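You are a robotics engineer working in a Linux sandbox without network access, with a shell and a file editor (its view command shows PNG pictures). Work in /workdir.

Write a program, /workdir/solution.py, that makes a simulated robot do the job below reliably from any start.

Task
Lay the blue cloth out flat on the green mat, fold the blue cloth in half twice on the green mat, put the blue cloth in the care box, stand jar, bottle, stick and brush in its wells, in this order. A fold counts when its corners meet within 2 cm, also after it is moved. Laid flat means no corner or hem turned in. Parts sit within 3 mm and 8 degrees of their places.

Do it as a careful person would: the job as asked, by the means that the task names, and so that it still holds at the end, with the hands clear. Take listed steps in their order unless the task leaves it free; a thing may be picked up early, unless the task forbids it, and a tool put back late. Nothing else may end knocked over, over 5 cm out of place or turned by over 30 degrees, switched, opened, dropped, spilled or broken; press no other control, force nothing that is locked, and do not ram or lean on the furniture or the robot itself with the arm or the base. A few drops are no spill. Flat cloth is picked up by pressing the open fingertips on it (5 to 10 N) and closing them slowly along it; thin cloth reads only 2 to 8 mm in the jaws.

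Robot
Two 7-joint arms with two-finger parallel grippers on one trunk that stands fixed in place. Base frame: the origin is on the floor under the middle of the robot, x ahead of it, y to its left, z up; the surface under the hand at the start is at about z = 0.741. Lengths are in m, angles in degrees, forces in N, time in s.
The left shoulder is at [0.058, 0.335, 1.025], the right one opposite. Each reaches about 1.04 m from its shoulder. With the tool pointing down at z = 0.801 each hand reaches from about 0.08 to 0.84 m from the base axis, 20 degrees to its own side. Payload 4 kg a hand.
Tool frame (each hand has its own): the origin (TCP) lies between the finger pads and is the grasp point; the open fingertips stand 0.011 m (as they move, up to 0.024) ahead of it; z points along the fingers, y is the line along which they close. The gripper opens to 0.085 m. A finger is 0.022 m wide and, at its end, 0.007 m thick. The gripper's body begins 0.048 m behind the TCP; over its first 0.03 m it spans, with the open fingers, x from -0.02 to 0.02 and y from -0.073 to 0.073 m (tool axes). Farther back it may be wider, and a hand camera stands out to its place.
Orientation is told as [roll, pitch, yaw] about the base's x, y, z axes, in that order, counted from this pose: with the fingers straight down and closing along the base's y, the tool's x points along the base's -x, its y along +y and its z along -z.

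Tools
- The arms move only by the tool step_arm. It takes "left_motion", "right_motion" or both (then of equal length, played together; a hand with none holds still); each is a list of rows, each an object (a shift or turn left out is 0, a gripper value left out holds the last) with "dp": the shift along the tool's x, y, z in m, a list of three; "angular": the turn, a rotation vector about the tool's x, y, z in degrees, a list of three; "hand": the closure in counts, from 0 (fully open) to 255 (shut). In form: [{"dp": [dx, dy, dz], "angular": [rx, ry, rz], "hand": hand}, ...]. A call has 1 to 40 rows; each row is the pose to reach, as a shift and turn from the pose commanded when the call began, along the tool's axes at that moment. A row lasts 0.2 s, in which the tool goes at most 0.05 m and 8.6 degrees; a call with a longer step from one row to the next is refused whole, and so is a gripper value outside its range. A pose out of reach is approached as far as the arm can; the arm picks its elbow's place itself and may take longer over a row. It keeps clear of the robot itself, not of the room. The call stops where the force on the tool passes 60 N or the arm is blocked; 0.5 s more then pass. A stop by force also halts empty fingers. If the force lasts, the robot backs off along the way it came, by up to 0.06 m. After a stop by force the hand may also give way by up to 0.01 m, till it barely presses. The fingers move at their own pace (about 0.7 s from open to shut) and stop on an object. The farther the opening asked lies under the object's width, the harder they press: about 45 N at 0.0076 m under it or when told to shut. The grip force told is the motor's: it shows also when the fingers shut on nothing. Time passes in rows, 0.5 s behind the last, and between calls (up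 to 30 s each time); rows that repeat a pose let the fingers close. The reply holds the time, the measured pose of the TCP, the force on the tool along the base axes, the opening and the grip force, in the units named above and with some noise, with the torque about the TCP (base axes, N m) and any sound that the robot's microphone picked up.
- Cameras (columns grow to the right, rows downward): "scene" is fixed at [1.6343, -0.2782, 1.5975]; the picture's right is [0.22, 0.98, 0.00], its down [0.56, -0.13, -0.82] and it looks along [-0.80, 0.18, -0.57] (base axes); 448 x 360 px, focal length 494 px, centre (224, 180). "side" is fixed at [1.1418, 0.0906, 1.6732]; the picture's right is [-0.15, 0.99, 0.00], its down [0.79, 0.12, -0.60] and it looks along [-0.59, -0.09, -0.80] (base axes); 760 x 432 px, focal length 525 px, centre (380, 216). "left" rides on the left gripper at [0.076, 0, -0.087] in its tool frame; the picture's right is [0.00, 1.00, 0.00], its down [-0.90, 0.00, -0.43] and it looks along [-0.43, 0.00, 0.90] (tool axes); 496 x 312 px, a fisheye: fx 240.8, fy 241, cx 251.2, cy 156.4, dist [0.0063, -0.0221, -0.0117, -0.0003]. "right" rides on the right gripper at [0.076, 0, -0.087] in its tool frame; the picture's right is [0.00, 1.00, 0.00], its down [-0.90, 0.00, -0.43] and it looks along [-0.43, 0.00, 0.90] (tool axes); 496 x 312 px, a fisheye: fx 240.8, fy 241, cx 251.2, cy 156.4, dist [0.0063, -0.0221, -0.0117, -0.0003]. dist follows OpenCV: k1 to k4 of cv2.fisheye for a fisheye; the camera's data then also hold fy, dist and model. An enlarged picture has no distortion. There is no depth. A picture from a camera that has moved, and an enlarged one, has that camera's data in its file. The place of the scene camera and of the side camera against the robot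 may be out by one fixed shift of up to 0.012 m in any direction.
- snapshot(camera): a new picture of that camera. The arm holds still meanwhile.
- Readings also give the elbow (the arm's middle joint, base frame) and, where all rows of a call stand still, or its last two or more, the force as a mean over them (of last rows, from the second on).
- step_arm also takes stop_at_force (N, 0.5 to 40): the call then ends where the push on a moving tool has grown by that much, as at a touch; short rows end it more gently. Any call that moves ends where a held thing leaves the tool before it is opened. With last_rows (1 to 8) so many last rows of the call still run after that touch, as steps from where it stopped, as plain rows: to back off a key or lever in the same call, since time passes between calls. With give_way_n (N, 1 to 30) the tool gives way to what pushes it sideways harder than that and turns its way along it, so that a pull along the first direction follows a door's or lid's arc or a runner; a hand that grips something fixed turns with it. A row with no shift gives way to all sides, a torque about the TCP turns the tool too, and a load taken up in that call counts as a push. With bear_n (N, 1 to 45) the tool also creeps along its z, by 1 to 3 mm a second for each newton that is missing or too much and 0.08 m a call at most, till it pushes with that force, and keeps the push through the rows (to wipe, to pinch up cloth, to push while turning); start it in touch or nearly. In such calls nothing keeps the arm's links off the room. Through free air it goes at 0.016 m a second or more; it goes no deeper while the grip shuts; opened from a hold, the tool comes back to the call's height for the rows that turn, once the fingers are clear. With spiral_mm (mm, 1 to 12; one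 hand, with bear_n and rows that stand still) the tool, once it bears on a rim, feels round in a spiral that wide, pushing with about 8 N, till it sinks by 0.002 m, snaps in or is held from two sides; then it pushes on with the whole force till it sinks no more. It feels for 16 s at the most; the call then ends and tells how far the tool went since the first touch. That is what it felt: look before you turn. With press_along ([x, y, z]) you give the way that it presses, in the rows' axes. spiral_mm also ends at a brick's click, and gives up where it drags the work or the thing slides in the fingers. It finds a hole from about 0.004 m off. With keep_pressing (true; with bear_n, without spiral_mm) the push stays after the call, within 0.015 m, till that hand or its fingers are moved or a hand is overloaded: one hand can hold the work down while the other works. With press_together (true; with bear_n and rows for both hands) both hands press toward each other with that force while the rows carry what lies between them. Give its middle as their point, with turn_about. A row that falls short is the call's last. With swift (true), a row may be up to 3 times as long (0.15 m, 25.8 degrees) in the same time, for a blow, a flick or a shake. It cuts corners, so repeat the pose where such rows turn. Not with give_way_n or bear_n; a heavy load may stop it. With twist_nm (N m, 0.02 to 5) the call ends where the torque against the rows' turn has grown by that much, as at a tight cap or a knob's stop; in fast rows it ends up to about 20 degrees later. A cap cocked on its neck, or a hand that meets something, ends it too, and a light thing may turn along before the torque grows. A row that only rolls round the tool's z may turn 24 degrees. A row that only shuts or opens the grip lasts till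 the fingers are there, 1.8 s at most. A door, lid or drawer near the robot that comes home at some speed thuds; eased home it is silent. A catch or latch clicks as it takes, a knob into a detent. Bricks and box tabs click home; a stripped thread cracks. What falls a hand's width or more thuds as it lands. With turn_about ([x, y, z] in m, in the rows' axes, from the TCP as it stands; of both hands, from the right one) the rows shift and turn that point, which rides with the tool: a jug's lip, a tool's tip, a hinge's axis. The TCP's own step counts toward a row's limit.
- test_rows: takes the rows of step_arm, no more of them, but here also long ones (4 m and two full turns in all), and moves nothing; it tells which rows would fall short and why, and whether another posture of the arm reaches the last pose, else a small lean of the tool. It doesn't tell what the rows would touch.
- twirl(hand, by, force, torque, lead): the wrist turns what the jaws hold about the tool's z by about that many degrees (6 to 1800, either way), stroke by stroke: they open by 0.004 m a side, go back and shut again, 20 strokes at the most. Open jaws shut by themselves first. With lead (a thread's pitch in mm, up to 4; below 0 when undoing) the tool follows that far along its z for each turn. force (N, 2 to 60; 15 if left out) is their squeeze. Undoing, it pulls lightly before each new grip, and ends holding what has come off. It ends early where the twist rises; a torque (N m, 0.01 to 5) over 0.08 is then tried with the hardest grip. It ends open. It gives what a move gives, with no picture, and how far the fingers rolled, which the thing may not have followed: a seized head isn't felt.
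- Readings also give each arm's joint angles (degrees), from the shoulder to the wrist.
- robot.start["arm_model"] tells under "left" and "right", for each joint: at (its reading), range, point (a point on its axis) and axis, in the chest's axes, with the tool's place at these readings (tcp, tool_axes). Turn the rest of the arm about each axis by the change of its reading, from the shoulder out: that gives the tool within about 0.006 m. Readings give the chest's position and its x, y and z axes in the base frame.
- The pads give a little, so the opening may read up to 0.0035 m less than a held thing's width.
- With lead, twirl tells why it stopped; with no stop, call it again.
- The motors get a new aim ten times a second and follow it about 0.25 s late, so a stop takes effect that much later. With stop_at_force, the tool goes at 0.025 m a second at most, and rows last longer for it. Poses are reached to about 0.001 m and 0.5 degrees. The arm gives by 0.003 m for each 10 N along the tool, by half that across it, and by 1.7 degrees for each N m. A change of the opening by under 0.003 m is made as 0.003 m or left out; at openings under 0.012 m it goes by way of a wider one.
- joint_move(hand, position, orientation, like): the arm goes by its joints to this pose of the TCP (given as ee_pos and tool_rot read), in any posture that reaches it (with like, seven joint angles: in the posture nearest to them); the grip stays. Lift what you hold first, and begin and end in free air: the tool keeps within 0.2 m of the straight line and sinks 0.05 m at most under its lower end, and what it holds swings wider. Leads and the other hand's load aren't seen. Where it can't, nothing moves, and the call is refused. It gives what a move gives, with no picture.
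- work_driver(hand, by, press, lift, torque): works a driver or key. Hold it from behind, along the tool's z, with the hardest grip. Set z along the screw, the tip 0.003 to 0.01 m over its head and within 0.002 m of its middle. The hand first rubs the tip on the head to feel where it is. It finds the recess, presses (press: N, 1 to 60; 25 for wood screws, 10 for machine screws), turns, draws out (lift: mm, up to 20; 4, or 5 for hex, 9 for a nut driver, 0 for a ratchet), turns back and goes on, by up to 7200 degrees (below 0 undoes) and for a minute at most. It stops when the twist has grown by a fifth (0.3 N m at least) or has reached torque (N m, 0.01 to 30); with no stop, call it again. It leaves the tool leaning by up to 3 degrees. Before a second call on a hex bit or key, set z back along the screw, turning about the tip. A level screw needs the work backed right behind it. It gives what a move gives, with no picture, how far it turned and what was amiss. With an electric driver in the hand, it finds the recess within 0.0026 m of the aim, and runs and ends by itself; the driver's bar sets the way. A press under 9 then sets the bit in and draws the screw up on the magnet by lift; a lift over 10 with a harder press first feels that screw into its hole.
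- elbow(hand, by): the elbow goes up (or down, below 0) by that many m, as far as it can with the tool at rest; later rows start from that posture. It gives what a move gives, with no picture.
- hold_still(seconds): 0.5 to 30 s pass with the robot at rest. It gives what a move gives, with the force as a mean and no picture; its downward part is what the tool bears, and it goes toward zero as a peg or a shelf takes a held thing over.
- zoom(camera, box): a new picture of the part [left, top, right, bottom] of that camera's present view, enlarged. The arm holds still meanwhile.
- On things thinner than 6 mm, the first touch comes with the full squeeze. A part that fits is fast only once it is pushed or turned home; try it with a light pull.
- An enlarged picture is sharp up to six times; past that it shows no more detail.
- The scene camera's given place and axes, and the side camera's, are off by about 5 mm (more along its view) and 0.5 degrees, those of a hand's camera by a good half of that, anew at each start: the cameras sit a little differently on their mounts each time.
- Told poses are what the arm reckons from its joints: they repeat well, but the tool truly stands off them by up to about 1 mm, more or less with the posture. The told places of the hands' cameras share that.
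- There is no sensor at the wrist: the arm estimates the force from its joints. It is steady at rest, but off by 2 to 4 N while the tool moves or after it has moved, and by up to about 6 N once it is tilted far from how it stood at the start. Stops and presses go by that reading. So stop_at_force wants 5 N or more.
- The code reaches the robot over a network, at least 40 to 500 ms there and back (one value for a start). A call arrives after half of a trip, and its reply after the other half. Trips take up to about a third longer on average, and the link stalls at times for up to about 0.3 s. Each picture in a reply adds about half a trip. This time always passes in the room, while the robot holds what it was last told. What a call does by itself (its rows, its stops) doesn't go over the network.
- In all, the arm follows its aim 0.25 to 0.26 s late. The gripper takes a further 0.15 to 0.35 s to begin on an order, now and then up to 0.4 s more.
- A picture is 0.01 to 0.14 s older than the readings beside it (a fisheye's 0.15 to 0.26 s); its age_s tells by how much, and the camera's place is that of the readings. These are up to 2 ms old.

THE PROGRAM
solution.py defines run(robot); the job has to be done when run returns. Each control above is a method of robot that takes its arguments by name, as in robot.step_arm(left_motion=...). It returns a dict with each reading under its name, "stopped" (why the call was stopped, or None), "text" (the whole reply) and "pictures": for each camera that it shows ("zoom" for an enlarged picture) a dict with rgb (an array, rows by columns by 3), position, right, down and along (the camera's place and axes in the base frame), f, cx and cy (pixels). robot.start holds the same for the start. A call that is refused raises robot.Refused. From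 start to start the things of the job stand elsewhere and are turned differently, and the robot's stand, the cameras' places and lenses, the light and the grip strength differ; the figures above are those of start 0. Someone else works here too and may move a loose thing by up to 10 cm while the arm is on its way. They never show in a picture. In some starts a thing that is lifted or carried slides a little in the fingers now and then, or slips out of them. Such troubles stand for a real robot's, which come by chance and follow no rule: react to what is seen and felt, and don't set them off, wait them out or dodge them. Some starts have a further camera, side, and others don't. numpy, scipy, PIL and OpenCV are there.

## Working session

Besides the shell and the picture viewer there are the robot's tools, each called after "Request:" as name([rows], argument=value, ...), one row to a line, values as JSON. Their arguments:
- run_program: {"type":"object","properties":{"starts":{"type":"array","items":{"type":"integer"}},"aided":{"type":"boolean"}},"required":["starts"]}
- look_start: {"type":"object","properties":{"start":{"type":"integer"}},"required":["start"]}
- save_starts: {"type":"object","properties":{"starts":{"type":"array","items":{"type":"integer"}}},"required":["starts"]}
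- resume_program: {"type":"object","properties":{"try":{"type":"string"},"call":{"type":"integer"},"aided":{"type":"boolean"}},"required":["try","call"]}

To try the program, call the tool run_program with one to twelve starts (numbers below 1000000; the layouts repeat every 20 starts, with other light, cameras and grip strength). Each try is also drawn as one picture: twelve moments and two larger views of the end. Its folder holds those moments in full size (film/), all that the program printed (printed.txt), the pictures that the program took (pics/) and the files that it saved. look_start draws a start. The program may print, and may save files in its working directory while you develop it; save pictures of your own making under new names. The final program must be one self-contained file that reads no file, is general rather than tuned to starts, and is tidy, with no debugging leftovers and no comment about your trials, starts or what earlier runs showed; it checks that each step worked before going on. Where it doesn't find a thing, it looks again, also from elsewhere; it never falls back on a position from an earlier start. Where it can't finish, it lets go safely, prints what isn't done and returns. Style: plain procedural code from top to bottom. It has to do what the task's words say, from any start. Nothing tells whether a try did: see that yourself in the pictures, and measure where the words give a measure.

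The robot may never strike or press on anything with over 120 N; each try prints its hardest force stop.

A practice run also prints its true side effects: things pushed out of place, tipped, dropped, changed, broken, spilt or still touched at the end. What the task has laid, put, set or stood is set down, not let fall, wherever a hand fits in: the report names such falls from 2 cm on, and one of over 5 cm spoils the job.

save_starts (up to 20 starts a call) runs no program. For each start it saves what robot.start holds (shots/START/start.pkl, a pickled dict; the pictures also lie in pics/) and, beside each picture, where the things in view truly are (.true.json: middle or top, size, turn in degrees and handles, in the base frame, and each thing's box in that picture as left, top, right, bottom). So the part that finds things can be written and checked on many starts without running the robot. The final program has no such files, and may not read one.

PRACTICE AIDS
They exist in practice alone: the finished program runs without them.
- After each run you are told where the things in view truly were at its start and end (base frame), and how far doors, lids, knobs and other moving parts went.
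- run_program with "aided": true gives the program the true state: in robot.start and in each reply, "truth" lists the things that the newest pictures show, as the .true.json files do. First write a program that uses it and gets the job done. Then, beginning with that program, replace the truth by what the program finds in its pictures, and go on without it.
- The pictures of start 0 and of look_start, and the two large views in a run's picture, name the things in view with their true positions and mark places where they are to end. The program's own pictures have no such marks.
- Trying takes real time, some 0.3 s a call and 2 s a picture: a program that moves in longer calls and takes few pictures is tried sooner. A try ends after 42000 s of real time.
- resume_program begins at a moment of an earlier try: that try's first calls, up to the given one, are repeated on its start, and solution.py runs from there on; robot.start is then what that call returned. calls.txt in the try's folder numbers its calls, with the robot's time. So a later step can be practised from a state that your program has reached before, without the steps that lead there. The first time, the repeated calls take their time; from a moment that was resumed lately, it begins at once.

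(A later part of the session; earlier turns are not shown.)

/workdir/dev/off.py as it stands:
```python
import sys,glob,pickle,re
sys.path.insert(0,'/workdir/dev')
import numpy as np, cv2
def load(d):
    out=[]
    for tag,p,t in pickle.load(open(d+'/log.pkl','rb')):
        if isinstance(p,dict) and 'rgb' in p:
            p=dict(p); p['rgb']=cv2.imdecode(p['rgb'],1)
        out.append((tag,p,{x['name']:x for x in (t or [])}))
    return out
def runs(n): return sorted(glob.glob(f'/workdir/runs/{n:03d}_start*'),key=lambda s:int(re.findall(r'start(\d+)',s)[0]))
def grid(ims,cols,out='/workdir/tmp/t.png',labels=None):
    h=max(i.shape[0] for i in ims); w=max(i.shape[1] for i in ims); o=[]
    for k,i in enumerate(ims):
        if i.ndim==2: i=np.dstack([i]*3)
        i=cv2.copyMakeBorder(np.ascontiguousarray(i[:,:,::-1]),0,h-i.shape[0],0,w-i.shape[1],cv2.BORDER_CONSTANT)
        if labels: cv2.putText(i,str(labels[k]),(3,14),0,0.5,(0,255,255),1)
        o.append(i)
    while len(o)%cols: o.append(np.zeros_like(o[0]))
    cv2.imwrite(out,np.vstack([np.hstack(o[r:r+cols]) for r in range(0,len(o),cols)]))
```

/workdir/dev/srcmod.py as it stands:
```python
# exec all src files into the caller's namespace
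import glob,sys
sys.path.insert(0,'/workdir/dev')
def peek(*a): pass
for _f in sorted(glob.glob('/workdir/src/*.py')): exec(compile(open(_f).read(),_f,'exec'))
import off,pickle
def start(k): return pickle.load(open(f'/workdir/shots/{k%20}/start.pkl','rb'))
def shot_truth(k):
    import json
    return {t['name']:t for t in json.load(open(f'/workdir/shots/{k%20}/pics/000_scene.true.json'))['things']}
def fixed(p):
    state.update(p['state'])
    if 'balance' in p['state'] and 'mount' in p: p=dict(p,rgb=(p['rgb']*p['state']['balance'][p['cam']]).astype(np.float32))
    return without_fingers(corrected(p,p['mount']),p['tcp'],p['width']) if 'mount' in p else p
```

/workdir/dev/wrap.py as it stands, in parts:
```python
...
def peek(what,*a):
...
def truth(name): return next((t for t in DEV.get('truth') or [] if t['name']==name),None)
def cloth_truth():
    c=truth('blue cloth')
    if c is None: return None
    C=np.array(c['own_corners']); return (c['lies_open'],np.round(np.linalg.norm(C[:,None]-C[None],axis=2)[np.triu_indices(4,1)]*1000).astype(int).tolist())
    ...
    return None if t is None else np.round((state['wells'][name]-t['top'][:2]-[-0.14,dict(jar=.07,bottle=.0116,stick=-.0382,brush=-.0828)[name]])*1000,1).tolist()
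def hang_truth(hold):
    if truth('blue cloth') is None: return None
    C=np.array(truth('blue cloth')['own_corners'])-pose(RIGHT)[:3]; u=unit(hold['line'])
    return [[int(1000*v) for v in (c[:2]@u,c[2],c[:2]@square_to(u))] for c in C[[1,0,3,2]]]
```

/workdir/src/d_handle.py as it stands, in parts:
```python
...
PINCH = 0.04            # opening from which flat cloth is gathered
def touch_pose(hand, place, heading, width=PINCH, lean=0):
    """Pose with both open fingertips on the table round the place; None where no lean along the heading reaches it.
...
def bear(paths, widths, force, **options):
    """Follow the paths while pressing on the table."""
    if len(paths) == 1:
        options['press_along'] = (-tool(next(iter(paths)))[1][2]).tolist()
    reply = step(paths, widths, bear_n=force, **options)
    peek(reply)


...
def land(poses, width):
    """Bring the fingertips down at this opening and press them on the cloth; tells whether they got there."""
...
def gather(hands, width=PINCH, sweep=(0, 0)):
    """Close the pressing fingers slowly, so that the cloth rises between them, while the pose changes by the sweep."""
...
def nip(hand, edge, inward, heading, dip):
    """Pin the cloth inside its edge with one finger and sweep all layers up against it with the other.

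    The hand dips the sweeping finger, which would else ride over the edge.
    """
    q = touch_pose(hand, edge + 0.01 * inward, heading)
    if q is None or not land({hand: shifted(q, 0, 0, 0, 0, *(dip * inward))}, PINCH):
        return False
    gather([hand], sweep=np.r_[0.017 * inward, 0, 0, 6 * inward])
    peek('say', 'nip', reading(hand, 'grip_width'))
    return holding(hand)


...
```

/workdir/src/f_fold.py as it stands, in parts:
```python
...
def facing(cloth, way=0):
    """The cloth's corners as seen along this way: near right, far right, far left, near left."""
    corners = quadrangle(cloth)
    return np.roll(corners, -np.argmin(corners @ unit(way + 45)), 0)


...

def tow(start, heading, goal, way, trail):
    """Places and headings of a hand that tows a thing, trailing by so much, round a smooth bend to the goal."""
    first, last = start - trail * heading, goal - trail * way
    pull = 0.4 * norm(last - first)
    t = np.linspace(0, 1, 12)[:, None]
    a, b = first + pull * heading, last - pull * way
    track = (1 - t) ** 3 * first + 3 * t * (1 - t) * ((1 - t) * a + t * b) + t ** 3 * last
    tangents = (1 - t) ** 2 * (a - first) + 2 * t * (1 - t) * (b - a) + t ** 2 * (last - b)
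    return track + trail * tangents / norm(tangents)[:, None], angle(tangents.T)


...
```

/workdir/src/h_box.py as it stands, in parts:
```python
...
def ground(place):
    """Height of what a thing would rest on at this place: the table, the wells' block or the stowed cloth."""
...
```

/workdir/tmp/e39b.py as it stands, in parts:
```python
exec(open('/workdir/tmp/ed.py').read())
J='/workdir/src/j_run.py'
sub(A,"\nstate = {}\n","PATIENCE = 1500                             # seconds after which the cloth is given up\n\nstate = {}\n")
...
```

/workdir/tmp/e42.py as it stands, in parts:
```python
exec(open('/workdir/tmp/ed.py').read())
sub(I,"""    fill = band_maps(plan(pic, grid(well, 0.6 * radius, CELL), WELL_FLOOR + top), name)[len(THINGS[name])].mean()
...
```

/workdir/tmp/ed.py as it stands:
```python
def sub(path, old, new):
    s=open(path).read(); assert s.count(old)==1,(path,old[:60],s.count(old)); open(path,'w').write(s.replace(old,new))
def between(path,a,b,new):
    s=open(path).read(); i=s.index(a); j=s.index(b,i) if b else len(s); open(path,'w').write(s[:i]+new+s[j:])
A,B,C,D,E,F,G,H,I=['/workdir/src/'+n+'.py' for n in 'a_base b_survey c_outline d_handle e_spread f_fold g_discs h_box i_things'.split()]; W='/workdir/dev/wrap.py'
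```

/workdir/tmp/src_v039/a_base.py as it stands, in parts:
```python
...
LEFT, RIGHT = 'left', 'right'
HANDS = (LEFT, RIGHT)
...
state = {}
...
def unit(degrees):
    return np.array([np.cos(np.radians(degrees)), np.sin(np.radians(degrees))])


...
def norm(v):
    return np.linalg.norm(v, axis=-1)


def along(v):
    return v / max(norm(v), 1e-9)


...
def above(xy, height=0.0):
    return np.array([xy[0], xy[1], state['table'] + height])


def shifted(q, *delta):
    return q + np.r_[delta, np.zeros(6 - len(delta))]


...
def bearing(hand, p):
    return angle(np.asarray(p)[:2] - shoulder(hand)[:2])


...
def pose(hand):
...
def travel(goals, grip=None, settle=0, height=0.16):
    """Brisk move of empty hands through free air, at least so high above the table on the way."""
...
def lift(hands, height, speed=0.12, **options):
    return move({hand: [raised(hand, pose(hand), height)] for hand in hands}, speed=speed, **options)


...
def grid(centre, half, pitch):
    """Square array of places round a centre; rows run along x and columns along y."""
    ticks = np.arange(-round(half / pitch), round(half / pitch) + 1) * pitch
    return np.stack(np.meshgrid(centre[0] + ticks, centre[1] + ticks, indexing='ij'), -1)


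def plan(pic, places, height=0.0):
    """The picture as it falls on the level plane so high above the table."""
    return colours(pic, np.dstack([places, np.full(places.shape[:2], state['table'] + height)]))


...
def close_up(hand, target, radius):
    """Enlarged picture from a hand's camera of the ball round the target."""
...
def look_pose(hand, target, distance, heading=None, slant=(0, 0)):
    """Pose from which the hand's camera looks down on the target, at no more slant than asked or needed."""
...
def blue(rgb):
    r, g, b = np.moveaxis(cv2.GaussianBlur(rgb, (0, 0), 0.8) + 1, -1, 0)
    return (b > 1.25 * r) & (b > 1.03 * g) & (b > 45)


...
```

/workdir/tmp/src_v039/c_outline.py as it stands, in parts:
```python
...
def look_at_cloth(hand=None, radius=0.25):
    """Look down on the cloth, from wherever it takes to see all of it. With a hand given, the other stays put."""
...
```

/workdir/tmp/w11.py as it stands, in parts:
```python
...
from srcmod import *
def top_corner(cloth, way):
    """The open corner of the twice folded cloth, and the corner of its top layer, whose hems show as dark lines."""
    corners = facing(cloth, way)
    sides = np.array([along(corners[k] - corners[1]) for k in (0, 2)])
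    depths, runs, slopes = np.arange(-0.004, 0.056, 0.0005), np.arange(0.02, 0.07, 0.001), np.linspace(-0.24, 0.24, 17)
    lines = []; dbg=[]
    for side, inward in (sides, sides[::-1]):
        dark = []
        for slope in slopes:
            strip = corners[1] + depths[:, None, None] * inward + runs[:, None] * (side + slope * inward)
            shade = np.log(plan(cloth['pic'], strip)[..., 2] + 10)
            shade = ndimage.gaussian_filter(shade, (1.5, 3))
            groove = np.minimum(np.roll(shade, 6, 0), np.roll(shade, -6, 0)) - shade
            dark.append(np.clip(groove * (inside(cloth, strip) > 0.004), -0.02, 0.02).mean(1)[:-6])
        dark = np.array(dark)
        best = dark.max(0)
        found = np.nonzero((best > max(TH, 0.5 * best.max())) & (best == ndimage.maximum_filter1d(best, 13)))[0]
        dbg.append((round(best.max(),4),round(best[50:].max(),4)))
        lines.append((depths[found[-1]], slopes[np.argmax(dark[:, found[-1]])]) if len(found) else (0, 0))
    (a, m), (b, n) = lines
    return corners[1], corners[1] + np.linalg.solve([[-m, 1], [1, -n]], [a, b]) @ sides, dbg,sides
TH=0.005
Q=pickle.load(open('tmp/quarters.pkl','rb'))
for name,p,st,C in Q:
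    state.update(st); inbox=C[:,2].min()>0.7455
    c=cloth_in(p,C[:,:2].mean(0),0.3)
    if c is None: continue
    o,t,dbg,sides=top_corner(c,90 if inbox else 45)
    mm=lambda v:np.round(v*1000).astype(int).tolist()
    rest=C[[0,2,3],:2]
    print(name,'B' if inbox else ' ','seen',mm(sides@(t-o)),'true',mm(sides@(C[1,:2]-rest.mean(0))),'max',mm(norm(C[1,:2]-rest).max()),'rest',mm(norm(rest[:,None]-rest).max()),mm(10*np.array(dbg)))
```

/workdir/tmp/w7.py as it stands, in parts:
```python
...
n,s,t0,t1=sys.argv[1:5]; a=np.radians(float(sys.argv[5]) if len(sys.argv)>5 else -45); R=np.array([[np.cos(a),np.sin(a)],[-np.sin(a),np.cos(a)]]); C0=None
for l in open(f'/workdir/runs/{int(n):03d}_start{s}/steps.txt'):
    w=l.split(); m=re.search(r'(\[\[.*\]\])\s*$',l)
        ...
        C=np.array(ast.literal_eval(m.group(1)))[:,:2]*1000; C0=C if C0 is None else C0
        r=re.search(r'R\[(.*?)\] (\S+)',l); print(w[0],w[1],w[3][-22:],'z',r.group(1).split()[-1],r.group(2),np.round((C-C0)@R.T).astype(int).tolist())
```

```bash
cd /workdir && cp -r src tmp/src_v043 && cat > tmp/p1.py <<'E'
exec(open('/workdir/tmp/ed.py').read()); J='/workdir/src/j_run.py'
sub(F,'''def tow(start, heading''','''def top_corner(cloth, way):
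    """The open corner of the twice folded cloth, and the corner of its top layer, whose hems show as dark lines."""
    corners = facing(cloth, way)
    sides = np.array([along(corners[k] - corners[1]) for k in (0, 2)])
    target = above(corners[1] + 0.025 * sides.sum(0))
    travel({RIGHT: look_pose(RIGHT, target, 0.2)}, settle=1)
    peek('tag', 'corner')
    pic, lines = close_up(RIGHT, target, 0.08), []
    depths, runs = np.arange(-0.006, 0.056, 0.0005), np.arange(0.02, 0.07, 0.001)
    slopes = np.linspace(-0.24, 0.24, 17)
    for side, inward in (sides, sides[::-1]):
        dark = []
        for slope in slopes:
            strip = plan(pic, corners[1] + depths[:, None, None] * inward + runs[:, None] * (side + slope * inward))
            shade = ndimage.gaussian_filter(np.log(strip[..., 2] + 10), (1.5, 3))
            groove = np.minimum(np.roll(shade, 6, 0), np.roll(shade, -6, 0)) - shade
            on_cloth = ndimage.minimum_filter1d(blue(strip), 15, axis=0, mode='constant')
            dark.append(np.clip(groove * on_cloth, -0.02, 0.02).mean(1))
        best = np.max(dark, 0)
        found = np.nonzero((best > 0.006) & (best == ndimage.maximum_filter1d(best, 13)))[0]
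        lines.append((depths[found[-1]], slopes[np.argmax(dark, 0)[found[-1]]]) if len(found) else (0, 0))
    (a, m), (b, n) = lines
    return corners[1], corners[1] + np.linalg.solve([[-m, 1], [1, -n]], [a, b]) @ sides


def square_up(cloth, way):
    """Slide the top layer of the twice folded cloth till its corner lies on the others; None if it will not."""
    for attempt in range(4):
        corner, top = top_corner(cloth, way)
        gap = corner - top
        peek('say', 'top', gap, cloth_truth(), corner_truth(way))
        if norm(gap) < 0.014 + 0.002 * attempt:
            return cloth
        place = top + 0.032 * along(cloth['middle'] - top)
        q = touch_pose(RIGHT, place, bearing(RIGHT, place), 0.02)
        if attempt == 3 or q is None or not land({RIGHT: shifted(q, 0, 0, ground(place))}, 0.02):
            break
        start, slide = pose(RIGHT), gap - 0.004 * along(gap)
        bear({RIGHT: [shifted(start, *(share * slide)) for share in (0.2, 0.4, 0.6, 0.8, 1, 1, 1)]}, None, 4)
        lift([RIGHT], 0.06)
        cloth = look_at_cloth(radius=0.16)
    return None


def tow(start, heading''')
sub(D,'''    q = touch_pose(hand, edge + 0.01 * inward, heading)
    if q is None or not land({hand: shifted(q, 0, 0, 0, 0, *(dip * inward))}, PINCH):
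        return False
    gather([hand], sweep=np.r_[0.017 * inward, 0, 0, 6 * inward])''','''    depth, width = 0.024, 0.034
    q = touch_pose(hand, edge + (depth - width / 2) * inward, heading, width)
    if q is None or not land({hand: shifted(q, 0, 0, 0, 0, *(dip * inward))}, width):
        return False
    gather([hand], width, sweep=np.r_[(width / 2 - 0.001) * inward, 0, 0, 6 * inward])''')
sub(W,'def hang_truth','''def corner_truth(way):
    if truth('blue cloth') is None: return None
    C=np.array(truth('blue cloth')['own_corners'])[:,:2]*1000; return np.round((C-C.mean(0))@np.array([unit(way-90),unit(way)]).T).astype(int).tolist()
def hang_truth''')
E
python3 tmp/p1.py; for s in 52 53 46 49; do echo == $s; cut -c1-170 runs/043_start$s/notes.txt | grep -v -E "refined|threads|stretch" | head -48; done
```

```text
== 52
9.8 unwind left [174.6, -34.3, 131.2, 54.4, 25.5, 100.2, 56.9]
70.7 cloth (0.27, [100, 268, 108, 171, 46, 191]) sides [309, 186, 135, 148] gaps [6, 30, 1, 34] slack 199
70.7 haul
94.6 cloth (0.64, [93, 316, 271, 302, 337, 284]) sides [314, 138, 315, 282] gaps [6, 10, 7, 21] slack 182
94.6 hem [0.5762, 0.1054] [0.6346, -0.1604] 1.0 neat True 0
113.3 pinch ('l', 0.0, 21.4) ('r', 0.002, 26.6)
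121.6 cloth (0.64, [109, 315, 284, 299, 354, 258]) sides [306, 166, 308, 253] gaps [11, 11, 7, 12] slack 150
121.6 hem [0.5913, 0.1063] [0.6193, -0.1622] 1.0 neat True 1
138.2 pinch ('l', 0.002, 27.1) ('r', 0.0031, 4.0)
142.7 taut 0.0112 0.281 [-0.4, -2.0, -1.1] 0.002 0.0031
162.0 cloth (0.62, [225, 372, 290, 307, 330, 155]) sides [322, 228, 257, 224] gaps [16, 7, 1, 25] slack 117
178.8 cloth (0.73, [251, 396, 294, 306, 347, 195]) sides [314, 262, 262, 256] gaps [8, 8, 1, 28] slack 78
195.0 cloth (0.78, [290, 402, 295, 305, 362, 196]) sides [301, 262, 258, 319] gaps [12, 2, 26, 3] slack 72
212.5 cloth (0.8, [282, 415, 296, 303, 358, 215]) sides [318, 285, 265, 281] gaps [9, 6, 3, 29] slack 64
231.5 cloth (0.88, [304, 433, 296, 306, 376, 243]) sides [311, 266, 306, 320] gaps [6, 2, 30, 9] slack 60
248.9 cloth (0.89, [304, 439, 297, 299, 377, 259]) sides [318, 308, 271, 313] gaps [12, 4, 2, 32] slack 56
267.7 cloth (0.88, [304, 437, 297, 301, 377, 254]) sides [323, 309, 267, 313] gaps [15, 4, 2, 30] slack 60
267.7 hem [0.5201, 0.1148] [0.5667, -0.1168] -1.0 neat True 0
284.1 pinch ('l', 0.0023, 3.8) ('r', 0.009, 21.5)
290.2 taut 0.0456 0.2633 [0.4, -2.5, -1.1] 0.0023 0.009
309.9 cloth (0.64, [235, 402, 254, 309, 281, 185]) sides [228, 293, 188, 334] gaps [6, 10, 13, 19] slack 148
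325.8 cloth (0.69, [238, 406, 262, 310, 304, 203]) sides [241, 295, 208, 329] gaps [6, 3, 29, 15] slack 138
344.2 cloth (0.75, [256, 415, 266, 310, 324, 220]) sides [262, 287, 229, 333] gaps [7, 2, 17, 17] slack 100
361.4 cloth (0.83, [259, 415, 264, 310, 343, 244]) sides [283, 292, 263, 329] gaps [6, 2, 23, 14] slack 74
379.6 cloth (0.85, [248, 408, 261, 310, 349, 255]) sides [283, 294, 282, 323] gaps [6, 3, 35, 8] slack 65
396.9 cloth (0.86, [248, 404, 264, 311, 362, 264]) sides [278, 298, 290, 324] gaps [6, 3, 34, 8] slack 51
415.8 cloth (0.86, [237, 395, 268, 311, 376, 276]) sides [270, 302, 295, 323] gaps [6, 1, 33, 8] slack 48
415.8 hem [0.6491, 0.081] [0.5816, -0.1939] 1.0 neat True 0
434.6 pinch ('l', 0.002, 25.9) ('r', 0.002, 9.9)
437.6 taut 0.0006 0.2827 [-1.4, 0.4, -0.4] 0.002 0.002
== 53
1.8 unwind left [136.4, -37.5, 80.9, 74.0, 39.1, 108.2, 136.4]
53.0 cloth (0.3, [102, 279, 108, 188, 59, 234]) sides [308, 236, 56, 178] gaps [18, 15, 3, 31] slack 266
53.0 haul
73.8 cloth (0.64, [98, 309, 288, 305, 363, 280]) sides [319, 149, 303, 277] gaps [6, 12, 11, 3] slack 159
73.8 hem [0.5857, 0.112] [0.6378, -0.1574] 1.0 neat True 0
92.9 pinch ('l', 0.0, 19.1) ('r', 0.0019, 22.9)
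100.2 cloth (0.64, [110, 307, 290, 305, 370, 259]) sides [315, 166, 304, 258] gaps [9, 13, 6, 10] slack 145
100.2 hem [0.5989, 0.1095] [0.6221, -0.1622] 1.0 neat True 1
116.3 pinch ('l', 0.0026, 2.9) ('r', 0.0029, 23.0)
120.5 taut 0.0107 0.2807 [-1.0, -1.7, 1.4] 0.0026 0.0029
138.8 cloth (0.63, [223, 364, 293, 309, 353, 172]) sides [316, 228, 270, 208] gaps [10, 7, 1, 13] slack 121
153.1 cloth (0.72, [253, 387, 293, 308, 368, 208]) sides [317, 256, 275, 238] gaps [4, 9, 3, 14] slack 89
167.8 cloth (0.81, [279, 404, 293, 309, 384, 234]) sides [317, 287, 279, 266] gaps [5, 11, 2, 15] slack 61
182.3 cloth (0.9, [302, 429, 294, 313, 402, 269]) sides [318, 313, 277, 304] gaps [8, 10, 2, 14] slack 39
198.4 cloth (0.91, [302, 432, 294, 311, 402, 274]) sides [318, 312, 281, 306] gaps [7, 9, 2, 16] slack 35
198.4 hem [0.5082, 0.1124] [0.5518, -0.1281] -1.0 neat True 0
210.3 pinch ('l', 0.0019, 23.1) ('r', 0.0, 18.2)
217.9 cloth (0.88, [269, 413, 305, 315, 400, 259]) sides [322, 283, 285, 310] gaps [7, 10, 5, 29] slack 40
217.9 hem [0.6836, 0.1358] [0.7019, -0.141] 1.0 neat True 1
235.3 pinch ('l', 0.0019, 22.9) ('r', 0.0026, 2.8)
239.1 taut 0.0033 0.282 [-1.3, -0.7, 0.7] 0.0019 0.0026
257.5 cloth (0.76, [247, 397, 312, 304, 387, 238]) sides [228, 312, 237, 320] gaps [3, 3, 5, 0] slack 89
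273.4 cloth (0.88, [281, 420, 312, 299, 410, 281]) sides [283, 312, 280, 319] gaps [10, 3, 4, 8] slack 47
288.9 cloth (0.96, [312, 441, 312, 299, 432, 312]) sides [311, 315, 315, 309] gaps [4, 2, 6, 4] slack 17
304.3 pinch ('l', 0.0019, 22.7) ('r', 0.0019, 23.1)
304.3 shear 0.0034
318.6 cloth (0.49, [7, 321, 314, 315, 308, 7]) sides [322, 156, 321, 160] gaps [5, 3, 8, 3] slack 175
318.6 FOLDS 0 (0.49, [7, 321, 314, 315, 308, 7])
331.5 followed 0.002
345.9 under [-19.5002, 0.0342] True 0.0048
358.9 double 0.0019 0.0048
365.1 level [[-3, -138, -19], [-19, -146, -22], [-7, -145, -6], [-3, -146, 0]]
375.4 cloth (0.27, [15, 11, 12, 5, 7, 4]) sides [169, 166, 157, 168] gaps [2, 12, 3, 6] slack 156
375.4 FOLDS 1 (0.27, [15, 11, 12, 5, 7, 4])
384.0 nip 0.0051
403.3 cloth (0.26, [13, 10, 9, 4, 5, 4]) sides [164, 167, 164, 157] gaps [3, 3, 8, 2] slack 155
403.3 FOLDS 2 (0.26, [13, 10, 9, 4, 5, 4])
410.0 fits ('jar', 0.62, None, ([3, 1], 0.74, 0)) ('bottle', 0.65, None, ([1, 2], 0.74, 0)) ('stick', 0.67, None, ([1, 2], 0.74, 0)) ('brush', 0.67, None, ([3, 2], 0.74, 
415.3 fits ('jar', 0.73, None, ([2, 2], 0.74, 0))
422.4 take left jar 0.0435 0.0011 ([-2, 1], 0.74, 0)
433.9 fits
439.2 fits
444.2 fits
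450.2 fits
455.6 fits ('jar', 0.66, None, ([1, 1], 0.74, 0)) ('bottle', 0.65, None, ([1, 2], 0.74, 0)) ('stick', 0.66, None, ([2, 2], 0.74, 0)) ('brush', 0.66, None, ([3, 2], 0.74, 
460.4 fits ('jar', 0.73, None, ([1, 2], 0.74, 0))
467.3 take left jar 0.0432 0.0004 ([-1, 2], 0.74, 0)
479.9 fits ('jar', 0.63, None, ([1, -1], 0.741, 0))
== 46
47.4 cloth (0.27, [101, 282, 106, 184, 59, 221]) sides [152, 328, 269, 67] gaps [38, 6, 54, 2] slack 266
47.4 haul
71.0 cloth (0.77, [138, 324, 306, 305, 406, 310]) sides [315, 200, 312, 292] gaps [5, 7, 6, 8] slack 108
71.0 hem [0.5711, 0.0843] [0.6279, -0.1884] 1.0 neat True 0
90.2 pinch ('l', 0.002, 39.1) ('r', 0.002, 39.3)
94.0 taut 0.0043 0.2811 [0.3, 0.8, 2.8] 0.002 0.002
113.3 cloth (0.73, [234, 392, 314, 301, 380, 232]) sides [314, 233, 314, 233] gaps [4, 10, 1, 3] slack 87
127.6 cloth (0.81, [253, 406, 313, 302, 393, 258]) sides [316, 254, 311, 260] gaps [4, 10, 1, 3] slack 63
142.0 cloth (0.86, [280, 420, 311, 298, 410, 284]) sides [317, 272, 311, 283] gaps [6, 9, 2, 2] slack 44
161.1 cloth (0.95, [308, 442, 312, 299, 431, 315]) sides [310, 302, 313, 313] gaps [3, 6, 1, 3] slack 11
178.3 pinch ('l', 0.0012, 38.3) ('r', 0.002, 39.2)
178.3 shear 0.0069
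194.6 cloth (0.52, [38, 338, 317, 314, 292, 21]) sides [161, 310, 159, 339] gaps [27, 2, 2, 9] slack 173
194.6 FOLDS 0 (0.52, [38, 338, 317, 314, 292, 21])
197.0 cloth (0.52, [38, 338, 317, 314, 292, 21]) sides [161, 309, 159, 339] gaps [27, 2, 2, 9] slack 173
197.0 hem [0.488, -0.0043] [0.473, -0.2868] -1.0 neat True 0
212.9 pinch ('l', 0.0016, 5.7) ('r', 0.0, 31.4)
220.3 cloth (0.48, [33, 339, 317, 311, 288, 30]) sides [153, 310, 145, 340] gaps [18, 0, 3, 21] slack 198
220.3 hem [0.4962, -0.0036] [0.4804, -0.287] -1.0 neat True 1
231.2 pinch ('l', 0.0084, 32.0) ('r', 0.002, 38.0)
234.0 taut -0.0011 0.2839 [-1.1, 0.6, 1.6] 0.0084 0.002
252.7 cloth (0.57, [113, 345, 316, 306, 318, 121]) sides [310, 172, 324, 178] gaps [1, 4, 3, 5] slack 149
252.7 hem [0.5771, 0.0636] [0.5853, -0.2184] 1.0 neat True 0
265.8 pinch ('l', 0.002, 38.9) ('r', 0.002, 39.0)
268.4 taut -0.0005 0.2815 [0.5, 0.2, -0.1] 0.002 0.002
287.4 cloth (0.74, [231, 394, 308, 310, 379, 233]) sides [320, 232, 315, 233] gaps [7, 4, 4, 6] slack 89
301.8 cloth (0.79, [234, 400, 313, 312, 391, 249]) sides [319, 240, 314, 256] gaps [9, 3, 4, 6] slack 81
316.2 cloth (0.86, [263, 418, 316, 313, 404, 266]) sides [318, 272, 316, 277] gaps [8, 5, 5, 6] slack 53
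330.7 cloth (0.97, [296, 438, 313, 313, 429, 304]) sides [314, 303, 317, 314] gaps [7, 2, 5, 6] slack 20
344.9 cloth (0.98, [300, 441, 312, 313, 433, 310]) sides [313, 305, 318, 316] gaps [4, 2, 5, 6] slack 18
362.3 cloth (0.99, [307, 445, 311, 313, 433, 310]) sides [313, 311, 319, 316] gaps [3, 2, 5, 6] slack 10
373.9 pinch ('l', 0.002, 38.9) ('r', 0.002, 38.6)
373.9 shear -0.0084
389.0 cloth (0.53, [9, 323, 317, 314, 308, 6]) sides [159, 319, 157, 323] gaps [4, 3, 2, 5] slack 167
389.0 FOLDS 0 (0.53, [9, 323, 317, 314, 308, 6])
403.1 followed 0.003
416.8 under [-20.0966, 0.3827] -0.023 0.0044
428.6 double 0.002 0.0044
435.2 level [[-6, -144, -13], [-10, -142, -19], [-3, -145, 0], [-13, -148, -7]]
445.5 cloth (0.27, [5, 4, 8, 4, 6, 8]) sides [160, 163, 159, 164] gaps [2, 4, 2, 4] slack 155
445.5 FOLDS 1 (0.27, [5, 4, 8, 4, 6, 8])
453.8 nip 0.004
472.2 cloth (0.27, [4, 3, 7, 4, 4, 6]) sides [163, 160, 163, 160] gaps [4, 2, 4, 2] slack 154
472.2 FOLDS 2 (0.27, [4, 3, 7, 4, 4, 6])
479.1 fits ('jar', 0.66, None, ([3, 1], 0.74, 0)) ('bottle', 0.61, None, ([3, 0], 0.74, 0)) ('stick', 0.63, None, ([1, 1], 0.74, 0)) ('brush', 0.7, None, ([1, -1], 0.74, 
484.1 fits ('jar', 0.67, None, ([2, -1], 0.74, 0)) ('bottle', 0.43, None, ([1, -2], 0.74, 0)) ('brush', 0.33, 110, ([211, 62], 0.74, 0))
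491.7 take left jar 0.0432 0.0004 ([0, 0], 0.74, 0)
504.1 fits ('jar', 0.71, None, ([2, -1], 0.741, 0))
== 49
41.1 cloth (0.24, [90, 254, 150, 164, 106, 175]) sides [307, 142, 134, 145] gaps [23, 24, 14, 22] slack 200
41.1 haul
61.3 cloth (0.79, [179, 361, 315, 305, 417, 316]) sides [311, 172, 339, 324] gaps [3, 7, 1, 14] slack 153
61.3 hem [0.6179, 0.0361] [0.6792, -0.2315] 1.0 neat True 0
77.2 pinch ('l', 0.002, 30.3) ('r', 0.002, 29.9)
80.9 taut 0.0058 0.2814 [-0.4, -2.0, -0.9] 0.002 0.002
98.3 cloth (0.7, [228, 389, 317, 302, 374, 219]) sides [225, 316, 225, 313] gaps [13, 2, 2, 1] slack 96
112.3 cloth (0.78, [251, 402, 317, 303, 390, 243]) sides [255, 315, 250, 314] gaps [14, 3, 2, 3] slack 68
126.8 cloth (0.87, [283, 420, 317, 301, 410, 273]) sides [287, 314, 279, 316] gaps [15, 3, 1, 3] slack 38
142.5 cloth (0.96, [310, 443, 316, 297, 429, 310]) sides [305, 309, 317, 314] gaps [2, 7, 4, 1] slack 16
159.8 pinch ('l', 0.002, 30.2) ('r', 0.002, 30.2)
159.8 shear 0.0107
173.0 cloth (0.51, [24, 332, 317, 312, 297, 16]) sides [150, 320, 161, 335] gaps [18, 1, 0, 8] slack 192
173.0 FOLDS 0 (0.51, [24, 332, 317, 312, 297, 16])
174.8 cloth (0.51, [24, 332, 317, 312, 297, 16]) sides [150, 320, 160, 334] gaps [18, 2, 2, 8] slack 195
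174.8 hem [0.48, -0.0034] [0.4742, -0.2938] -1.0 neat True 0
190.6 pinch ('l', 0.0015, 29.4) ('r', 0.0015, 29.8)
193.2 taut -0.0085 0.2899 [1.2, 1.2, -1.1] 0.0015 0.0015
210.5 cloth (0.53, [116, 328, 287, 300, 291, 86]) sides [200, 315, 164, 283] gaps [6, 7, 16, 20] slack 180
210.5 hem [0.6836, -0.0323] [0.6432, -0.2361] 1.0 neat False 0
228.3 pinch ('l', 0.0, 24.0) ('r', 0.002, 29.4)
235.1 cloth (0.51, [112, 309, 254, 297, 275, 92]) sides [192, 315, 174, 250] gaps [2, 10, 22, 17] slack 175
235.1 hem [0.5922, -0.0069] [0.569, -0.257] -1.0 neat True 1
250.6 pinch ('l', 0.0, 24.5) ('r', 0.002, 29.9)
257.4 cloth (0.5, [92, 286, 254, 275, 265, 65]) sides [194, 314, 169, 251] gaps [4, 13, 22, 16] slack 167
257.4 hem [0.5933, -0.0108] [0.5698, -0.2637] -1.0 neat True 2
272.6 pinch ('l', 0.0027, 29.9) ('r', 0.002, 8.2)
277.3 taut 0.0275 0.262 [0.2, -3.9, 0.2] 0.0027 0.002
294.1 cloth (0.64, [160, 329, 288, 299, 329, 138]) sides [227, 323, 223, 270] gaps [2, 14, 19, 12] slack 117
308.3 cloth (0.67, [166, 327, 294, 299, 337, 134]) sides [278, 240, 322, 219] gaps [12, 2, 16, 4] slack 107
322.8 cloth (0.7, [182, 327, 296, 297, 343, 134]) sides [284, 242, 321, 227] gaps [12, 4, 5, 4] slack 99
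337.2 cloth (0.73, [188, 341, 292, 293, 338, 157]) sides [252, 320, 236, 286] gaps [6, 7, 3, 9] slack 86
350.7 cloth (0.73, [186, 348, 280, 296, 331, 173]) sides [248, 325, 236, 292] gaps [7, 8, 6, 5] slack 84
350.7 hem [0.644, -0.0157] [0.6169, -0.2711] 1.0 neat True 0
365.2 pinch ('l', 0.002, 29.7) ('r', 0.002, 30.0)
369.7 taut 0.0261 0.2626 [-0.7, -3.4, -1.3] 0.002 0.002
387.1 cloth (0.72, [220, 383, 288, 304, 361, 231]) sides [311, 230, 311, 242] gaps [20, 8, 4, 6] slack 87
401.3 cloth (0.79, [245, 399, 303, 304, 385, 251]) sides [307, 252, 315, 261] gaps [5, 5, 5, 7] slack 68
417.0 cloth (0.89, [277, 420, 306, 304, 407, 281]) sides [307, 284, 315, 296] gaps [8, 6, 4, 8] slack 34
432.1 cloth (0.92, [309, 436, 292, 308, 410, 288]) sides [303, 317, 298, 306] gaps [7, 5, 6, 6] slack 23
446.9 cloth (0.97, [308, 441, 297, 306, 423, 311]) sides [306, 317, 315, 313] gaps [3, 5, 4, 7] slack 16
464.8 pinch ('l', 0.002, 29.9) ('r', 0.002, 9.5)
464.8 shear -0.015
478.6 cloth (0.5, [12, 323, 314, 311, 302, 10]) sides [326, 158, 319, 158] gaps [9, 8, 1, 9] slack 180
478.6 FOLDS 0 (0.5, [12, 323, 314, 311, 302, 10])
490.6 followed 0.003
499.6 under [-19.8988, 0.241] True 0.0015
511.5 double 0.0015 0.0015
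```

```bash
cd /workdir && cat > tmp/w12.py <<'E'
# RUN:START:i,j,k ... plan views (nth look_at_cloth) with true corners and the next hem grip
import sys,re; sys.path.insert(0,'/workdir/dev')
from srcmod import *
ims=[];lab=[]; W=int(sys.argv[1]); cols=int(sys.argv[2]); half=0.22
for a in sys.argv[3:]:
    n,s,idx=a.split(':'); d=f'/workdir/runs/{int(n):03d}_start{s}'
    L=[x for x in off.load(d) if 'look_at_cloth' in x[0] and x[1].get('model')!='fisheye' and x[1]['cam'] in HANDS]
    N=[l for l in open(d+'/notes.txt') if ' hem ' in l]
    for i in map(int,idx.split(',')):
        tag,p,T=L[i]; p=fixed(p); c=np.array(T['blue cloth']['centre'][:2]) if 'blue cloth' in T else state['cloth']
        im=np.clip(plan(p,grid(c,half,2*half/W)),0,255); g=im.mean(-1); h=(g-cv2.GaussianBlur(g,(0,0),6))*blue(im); im=np.clip(im+2*h[...,None],0,255).astype(np.uint8).copy()
        U=lambda P:(int((P[1]-c[1]+half)/(2*half/W)),int((P[0]-c[0]+half)/(2*half/W)))
        for k,P in enumerate(T.get('blue cloth',{}).get('own_corners',[])): cv2.putText(im,str(k),U(P),0,0.45,(255,0,0),1); cv2.circle(im,U(P),2,(255,0,0),-1)
        for l in N:
            if 0<=float(l.split()[0])-p['time']<0.8:
                for m in re.findall(r'\[(.*?)\]',l)[:2]: cv2.circle(im,U(eval(m)),5,(255,255,0),2)
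        ims.append(im); lab.append(f"{s}/{i} t{p['time']:.0f}")
off.grid(ims,cols,labels=lab)
E
python3 tmp/w12.py 300 6 43:52:0,1,2,3,9,10 43:53:0,1,2,3,7,8 39:54:0,1,2,3,4,5 43:46:1,5,6 43:49:1,5,6
```

```text
(no output)
```

View /workdir/tmp/t.png

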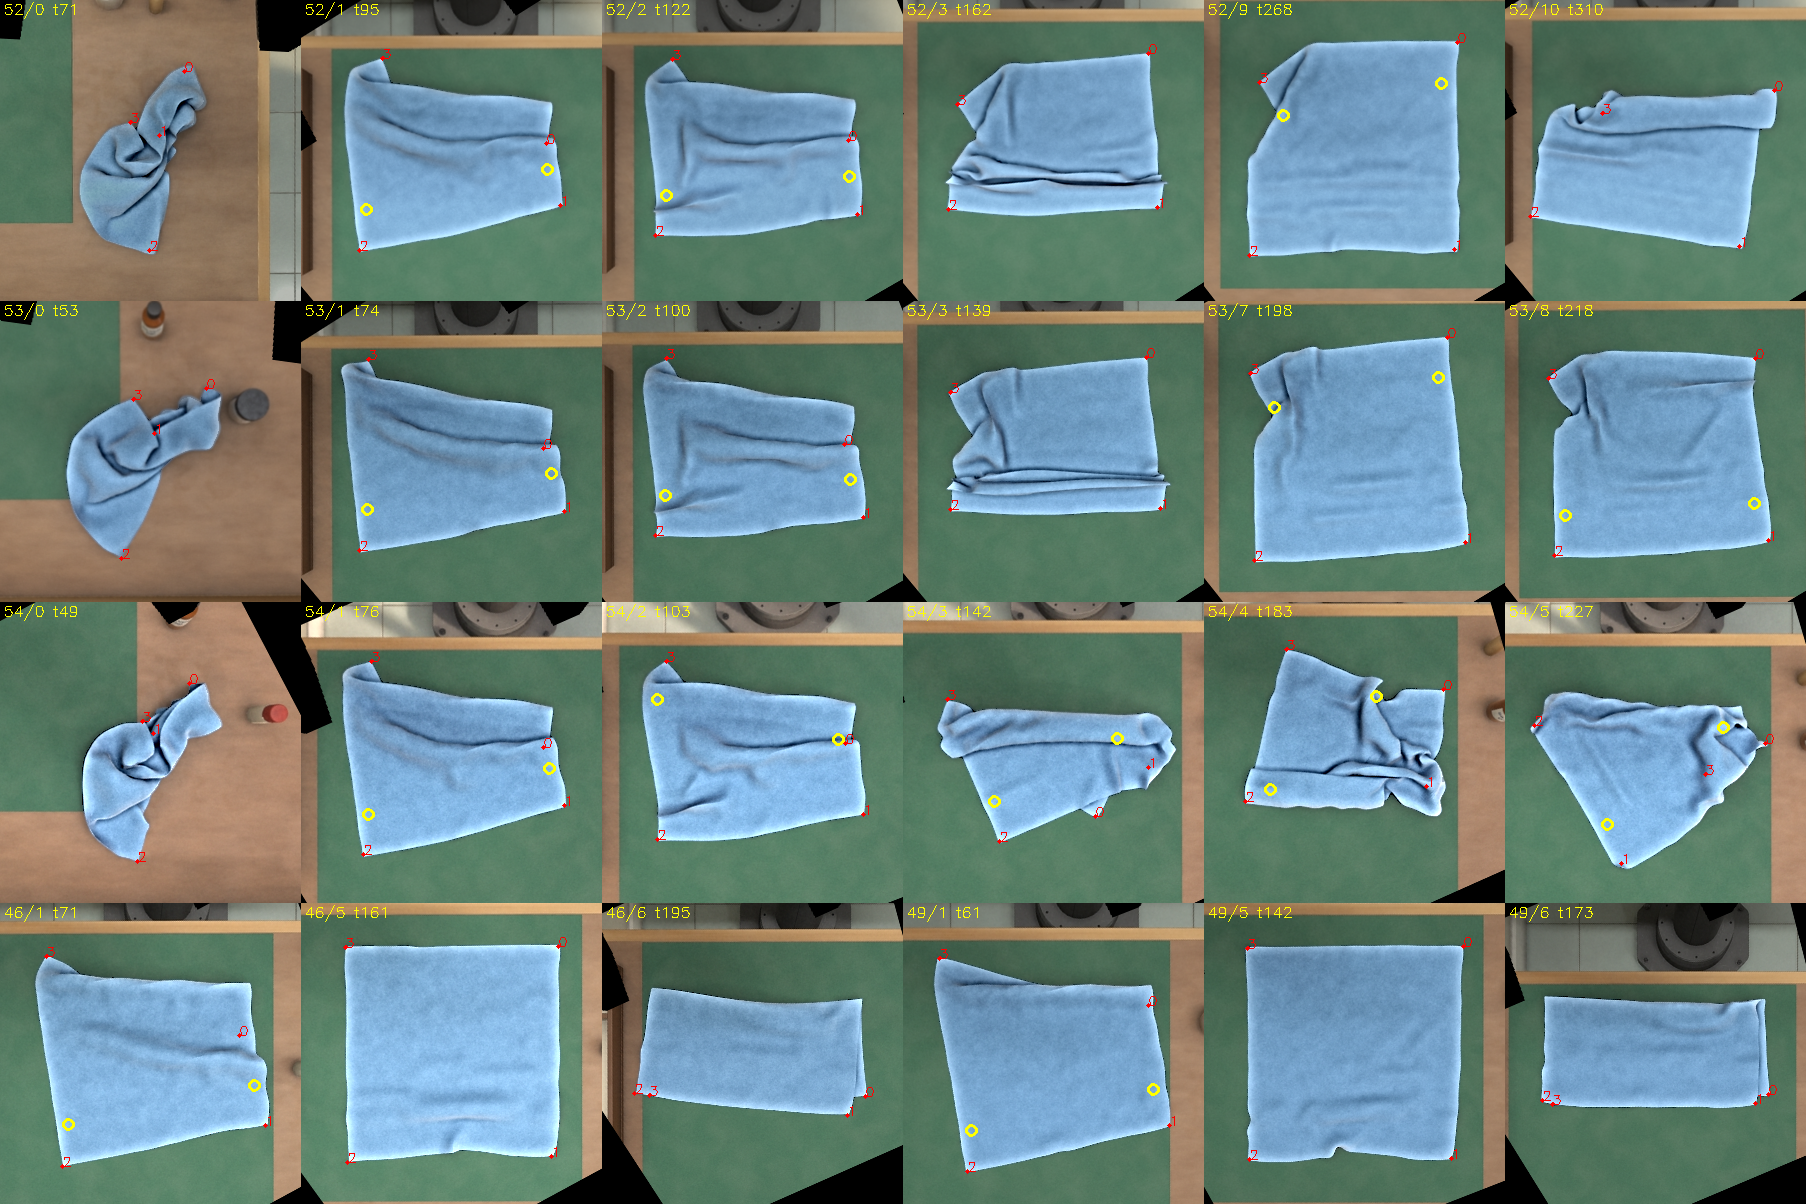

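```bash
cd /workdir && cat > tmp/w13.py <<'E'
# first far pinch of every start: TCP heights at press / after gather, corner motion
import sys,re,ast,glob,numpy as np
for n in sys.argv[1:]:
  for d in sorted(glob.glob(f'/workdir/runs/{int(n):03d}_start*')):
    try: L=open(d+'/steps.txt').read().splitlines()
    except: continue
    N=open(d+'/notes.txt').read().splitlines()
    k=next(i for i,l in enumerate(N) if ' pinch ' in l); t=N[k].split()[0]
    i=max(k for k,l in enumerate(L) if l.split()[1]==t and 'step_arm' in l); j=max(k for k in range(i) if 'press/bear' in L[k])
    P=lambda l,h:np.array(ast.literal_eval(re.search(h+r'(\[.*?\])',l).group(1)))*1000
    Wd=lambda l,h:re.search(h+r'\[.*?\] (\S+)',l).group(1)
    C=lambda l:np.array(ast.literal_eval(re.search(r'(\[\[.*\]\])\s*$',l).group(1)))*1000
    c=C(L[j]); 
    print(d[-11:],N[k-2].split()[2],'d01',int(np.linalg.norm(c[0]-c[1])),'z0',int(c[0,2]),'zL',*[round(P(L[m],'L')[2],1) for m in (j,i-1)],'zR',*[round(P(L[m],'R')[2],1) for m in (j,i-1)],'w',Wd(L[i-1],'L'),Wd(L[i],'L'),Wd(L[i],'R'),'dx',np.round((C(L[i-1])-c)[:,0]).astype(int),'dy',np.round((C(L[i-1])-c)[:,1]).astype(int), N[k+2].split()[2] if 'taut' in N[k+1] else '')
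E
python3 tmp/w13.py 39 43
```

```text
039_start40 (0.89, d01 216 z0 754 zL 765.5 767.1 zR 764.9 766.7 w 0.0026 0.002 0.002 dx [  4 -14 -14  22] dy [ 0  0 -3 -2] (0.72,
039_start41 (0.84, d01 157 z0 742 zL 765.3 767.2 zR 765.5 767.1 w 0.0033 0.0019 0.0019 dx [  0 -16 -31  12] dy [ -1  -3 -10  -9] (0.75,
039_start42 (0.79, d01 145 z0 742 zL 765.7 767.4 zR 765.0 767.1 w 0.002 0.002 0.002 dx [  0 -16 -14  11] dy [  0  -2  -4 -10] (0.73,
039_start43 (0.79, d01 146 z0 742 zL 765.1 766.7 zR 765.5 767.2 w 0.0024 0.0024 0.0016 dx [  0 -13 -23   8] dy [ 0 -4 -7 -5] (0.78,
039_start45 (0.79, d01 155 z0 742 zL 765.1 766.8 zR 765.2 766.8 w 0.002 0.002 0.0024 dx [  1 -16 -15   8] dy [  0   3  -1 -11] (0.71,
039_start48 (0.79, d01 164 z0 756 zL 765.2 766.7 zR 765.0 766.9 w 0.0019 0.0019 0.0019 dx [  6 -16 -22   6] dy [ 0 -2 -5 -7] (0.74,
039_start50 (0.77, d01 163 z0 742 zL 764.4 766.1 zR 767.5 769.2 w 0.0044 0.0021 0.0015 dx [  3 -16 -24   5] dy [ 1 -2 -5 -7] (0.78,
039_start54 (0.64, d01 91 z0 742 zL 766.3 767.3 zR 765.1 766.9 w 0.0012 0.0 0.002 dx [  0  17 -15   5] dy [ 0 -5 -8 -9] 
043_start44 (0.79, d01 160 z0 742 zL 765.6 767.3 zR 764.9 766.6 w 0.002 0.002 0.002 dx [  1 -16 -15  14] dy [ 0 -2 -2 -9] (0.73,
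043_start46 (0.77, d01 138 z0 742 zL 765.2 766.8 zR 764.6 766.7 w 0.002 0.002 0.002 dx [  0 -17 -17  15] dy [ 0  1 -7 -7] (0.73,
043_start47 (0.8, d01 154 z0 742 zL 765.0 766.6 zR 765.3 767.1 w 0.0019 0.0019 0.0019 dx [  1 -16 -21  10] dy [ 1 -2 -6 -4] (0.75,
043_start49 (0.79, d01 178 z0 742 zL 764.9 766.5 zR 764.9 766.8 w 0.002 0.002 0.002 dx [  1 -16 -14  22] dy [ 0  0 -8 -4] (0.7,
043_start51 (0.79, d01 166 z0 744 zL 765.2 766.8 zR 764.9 766.8 w 0.0024 0.0024 0.002 dx [  1 -15 -16   3] dy [ 0  1 -2  0] (0.72,
043_start52 (0.64, d01 92 z0 742 zL 765.6 781.5 zR 764.9 781.4 w 0.0 0.0 0.002 dx [  0  18 -20   6] dy [  0  -8 -10 -16] 
043_start53 (0.64, d01 97 z0 742 zL 766.9 767.5 zR 765.2 766.9 w 0.0 0.0 0.0019 dx [  0  14 -16   2] dy [ 0 -3 -7 -2] 
043_start55 (0.77, d01 166 z0 742 zL 766.2 766.7 zR 765.0 766.8 w 0.0019 0.0019 0.0019 dx [  0 -15 -18  14] dy [ 1  0 -5 -8] (0.74,
043_start56 (0.57, d01 86 z0 742 zL 767.0 771.8 zR 765.0 766.9 w 0.0029 0.0026 0.0019 dx [  0  -9 -16   1] dy [  0 -42  -5  -2] (0.7,
043_start57 (0.74, d01 130 z0 746 zL 765.6 766.7 zR 765.3 767.1 w 0.0027 0.0023 0.0019 dx [  0 -14 -13   9] dy [ 0 -4 -3 -6] (0.73,
043_start58 (0.8, d01 157 z0 742 zL 765.0 766.6 zR 765.2 766.8 w 0.0019 0.0019 0.0019 dx [  1 -17 -14   9] dy [-1  1 -3 -4] (0.72,
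043_start59 (0.66, d01 105 z0 742 zL 765.3 766.7 zR 765.3 767.2 w 0.0036 0.002 0.002 dx [  0 -17 -14  15] dy [ 0 -1 -7 -7] (0.74,
```

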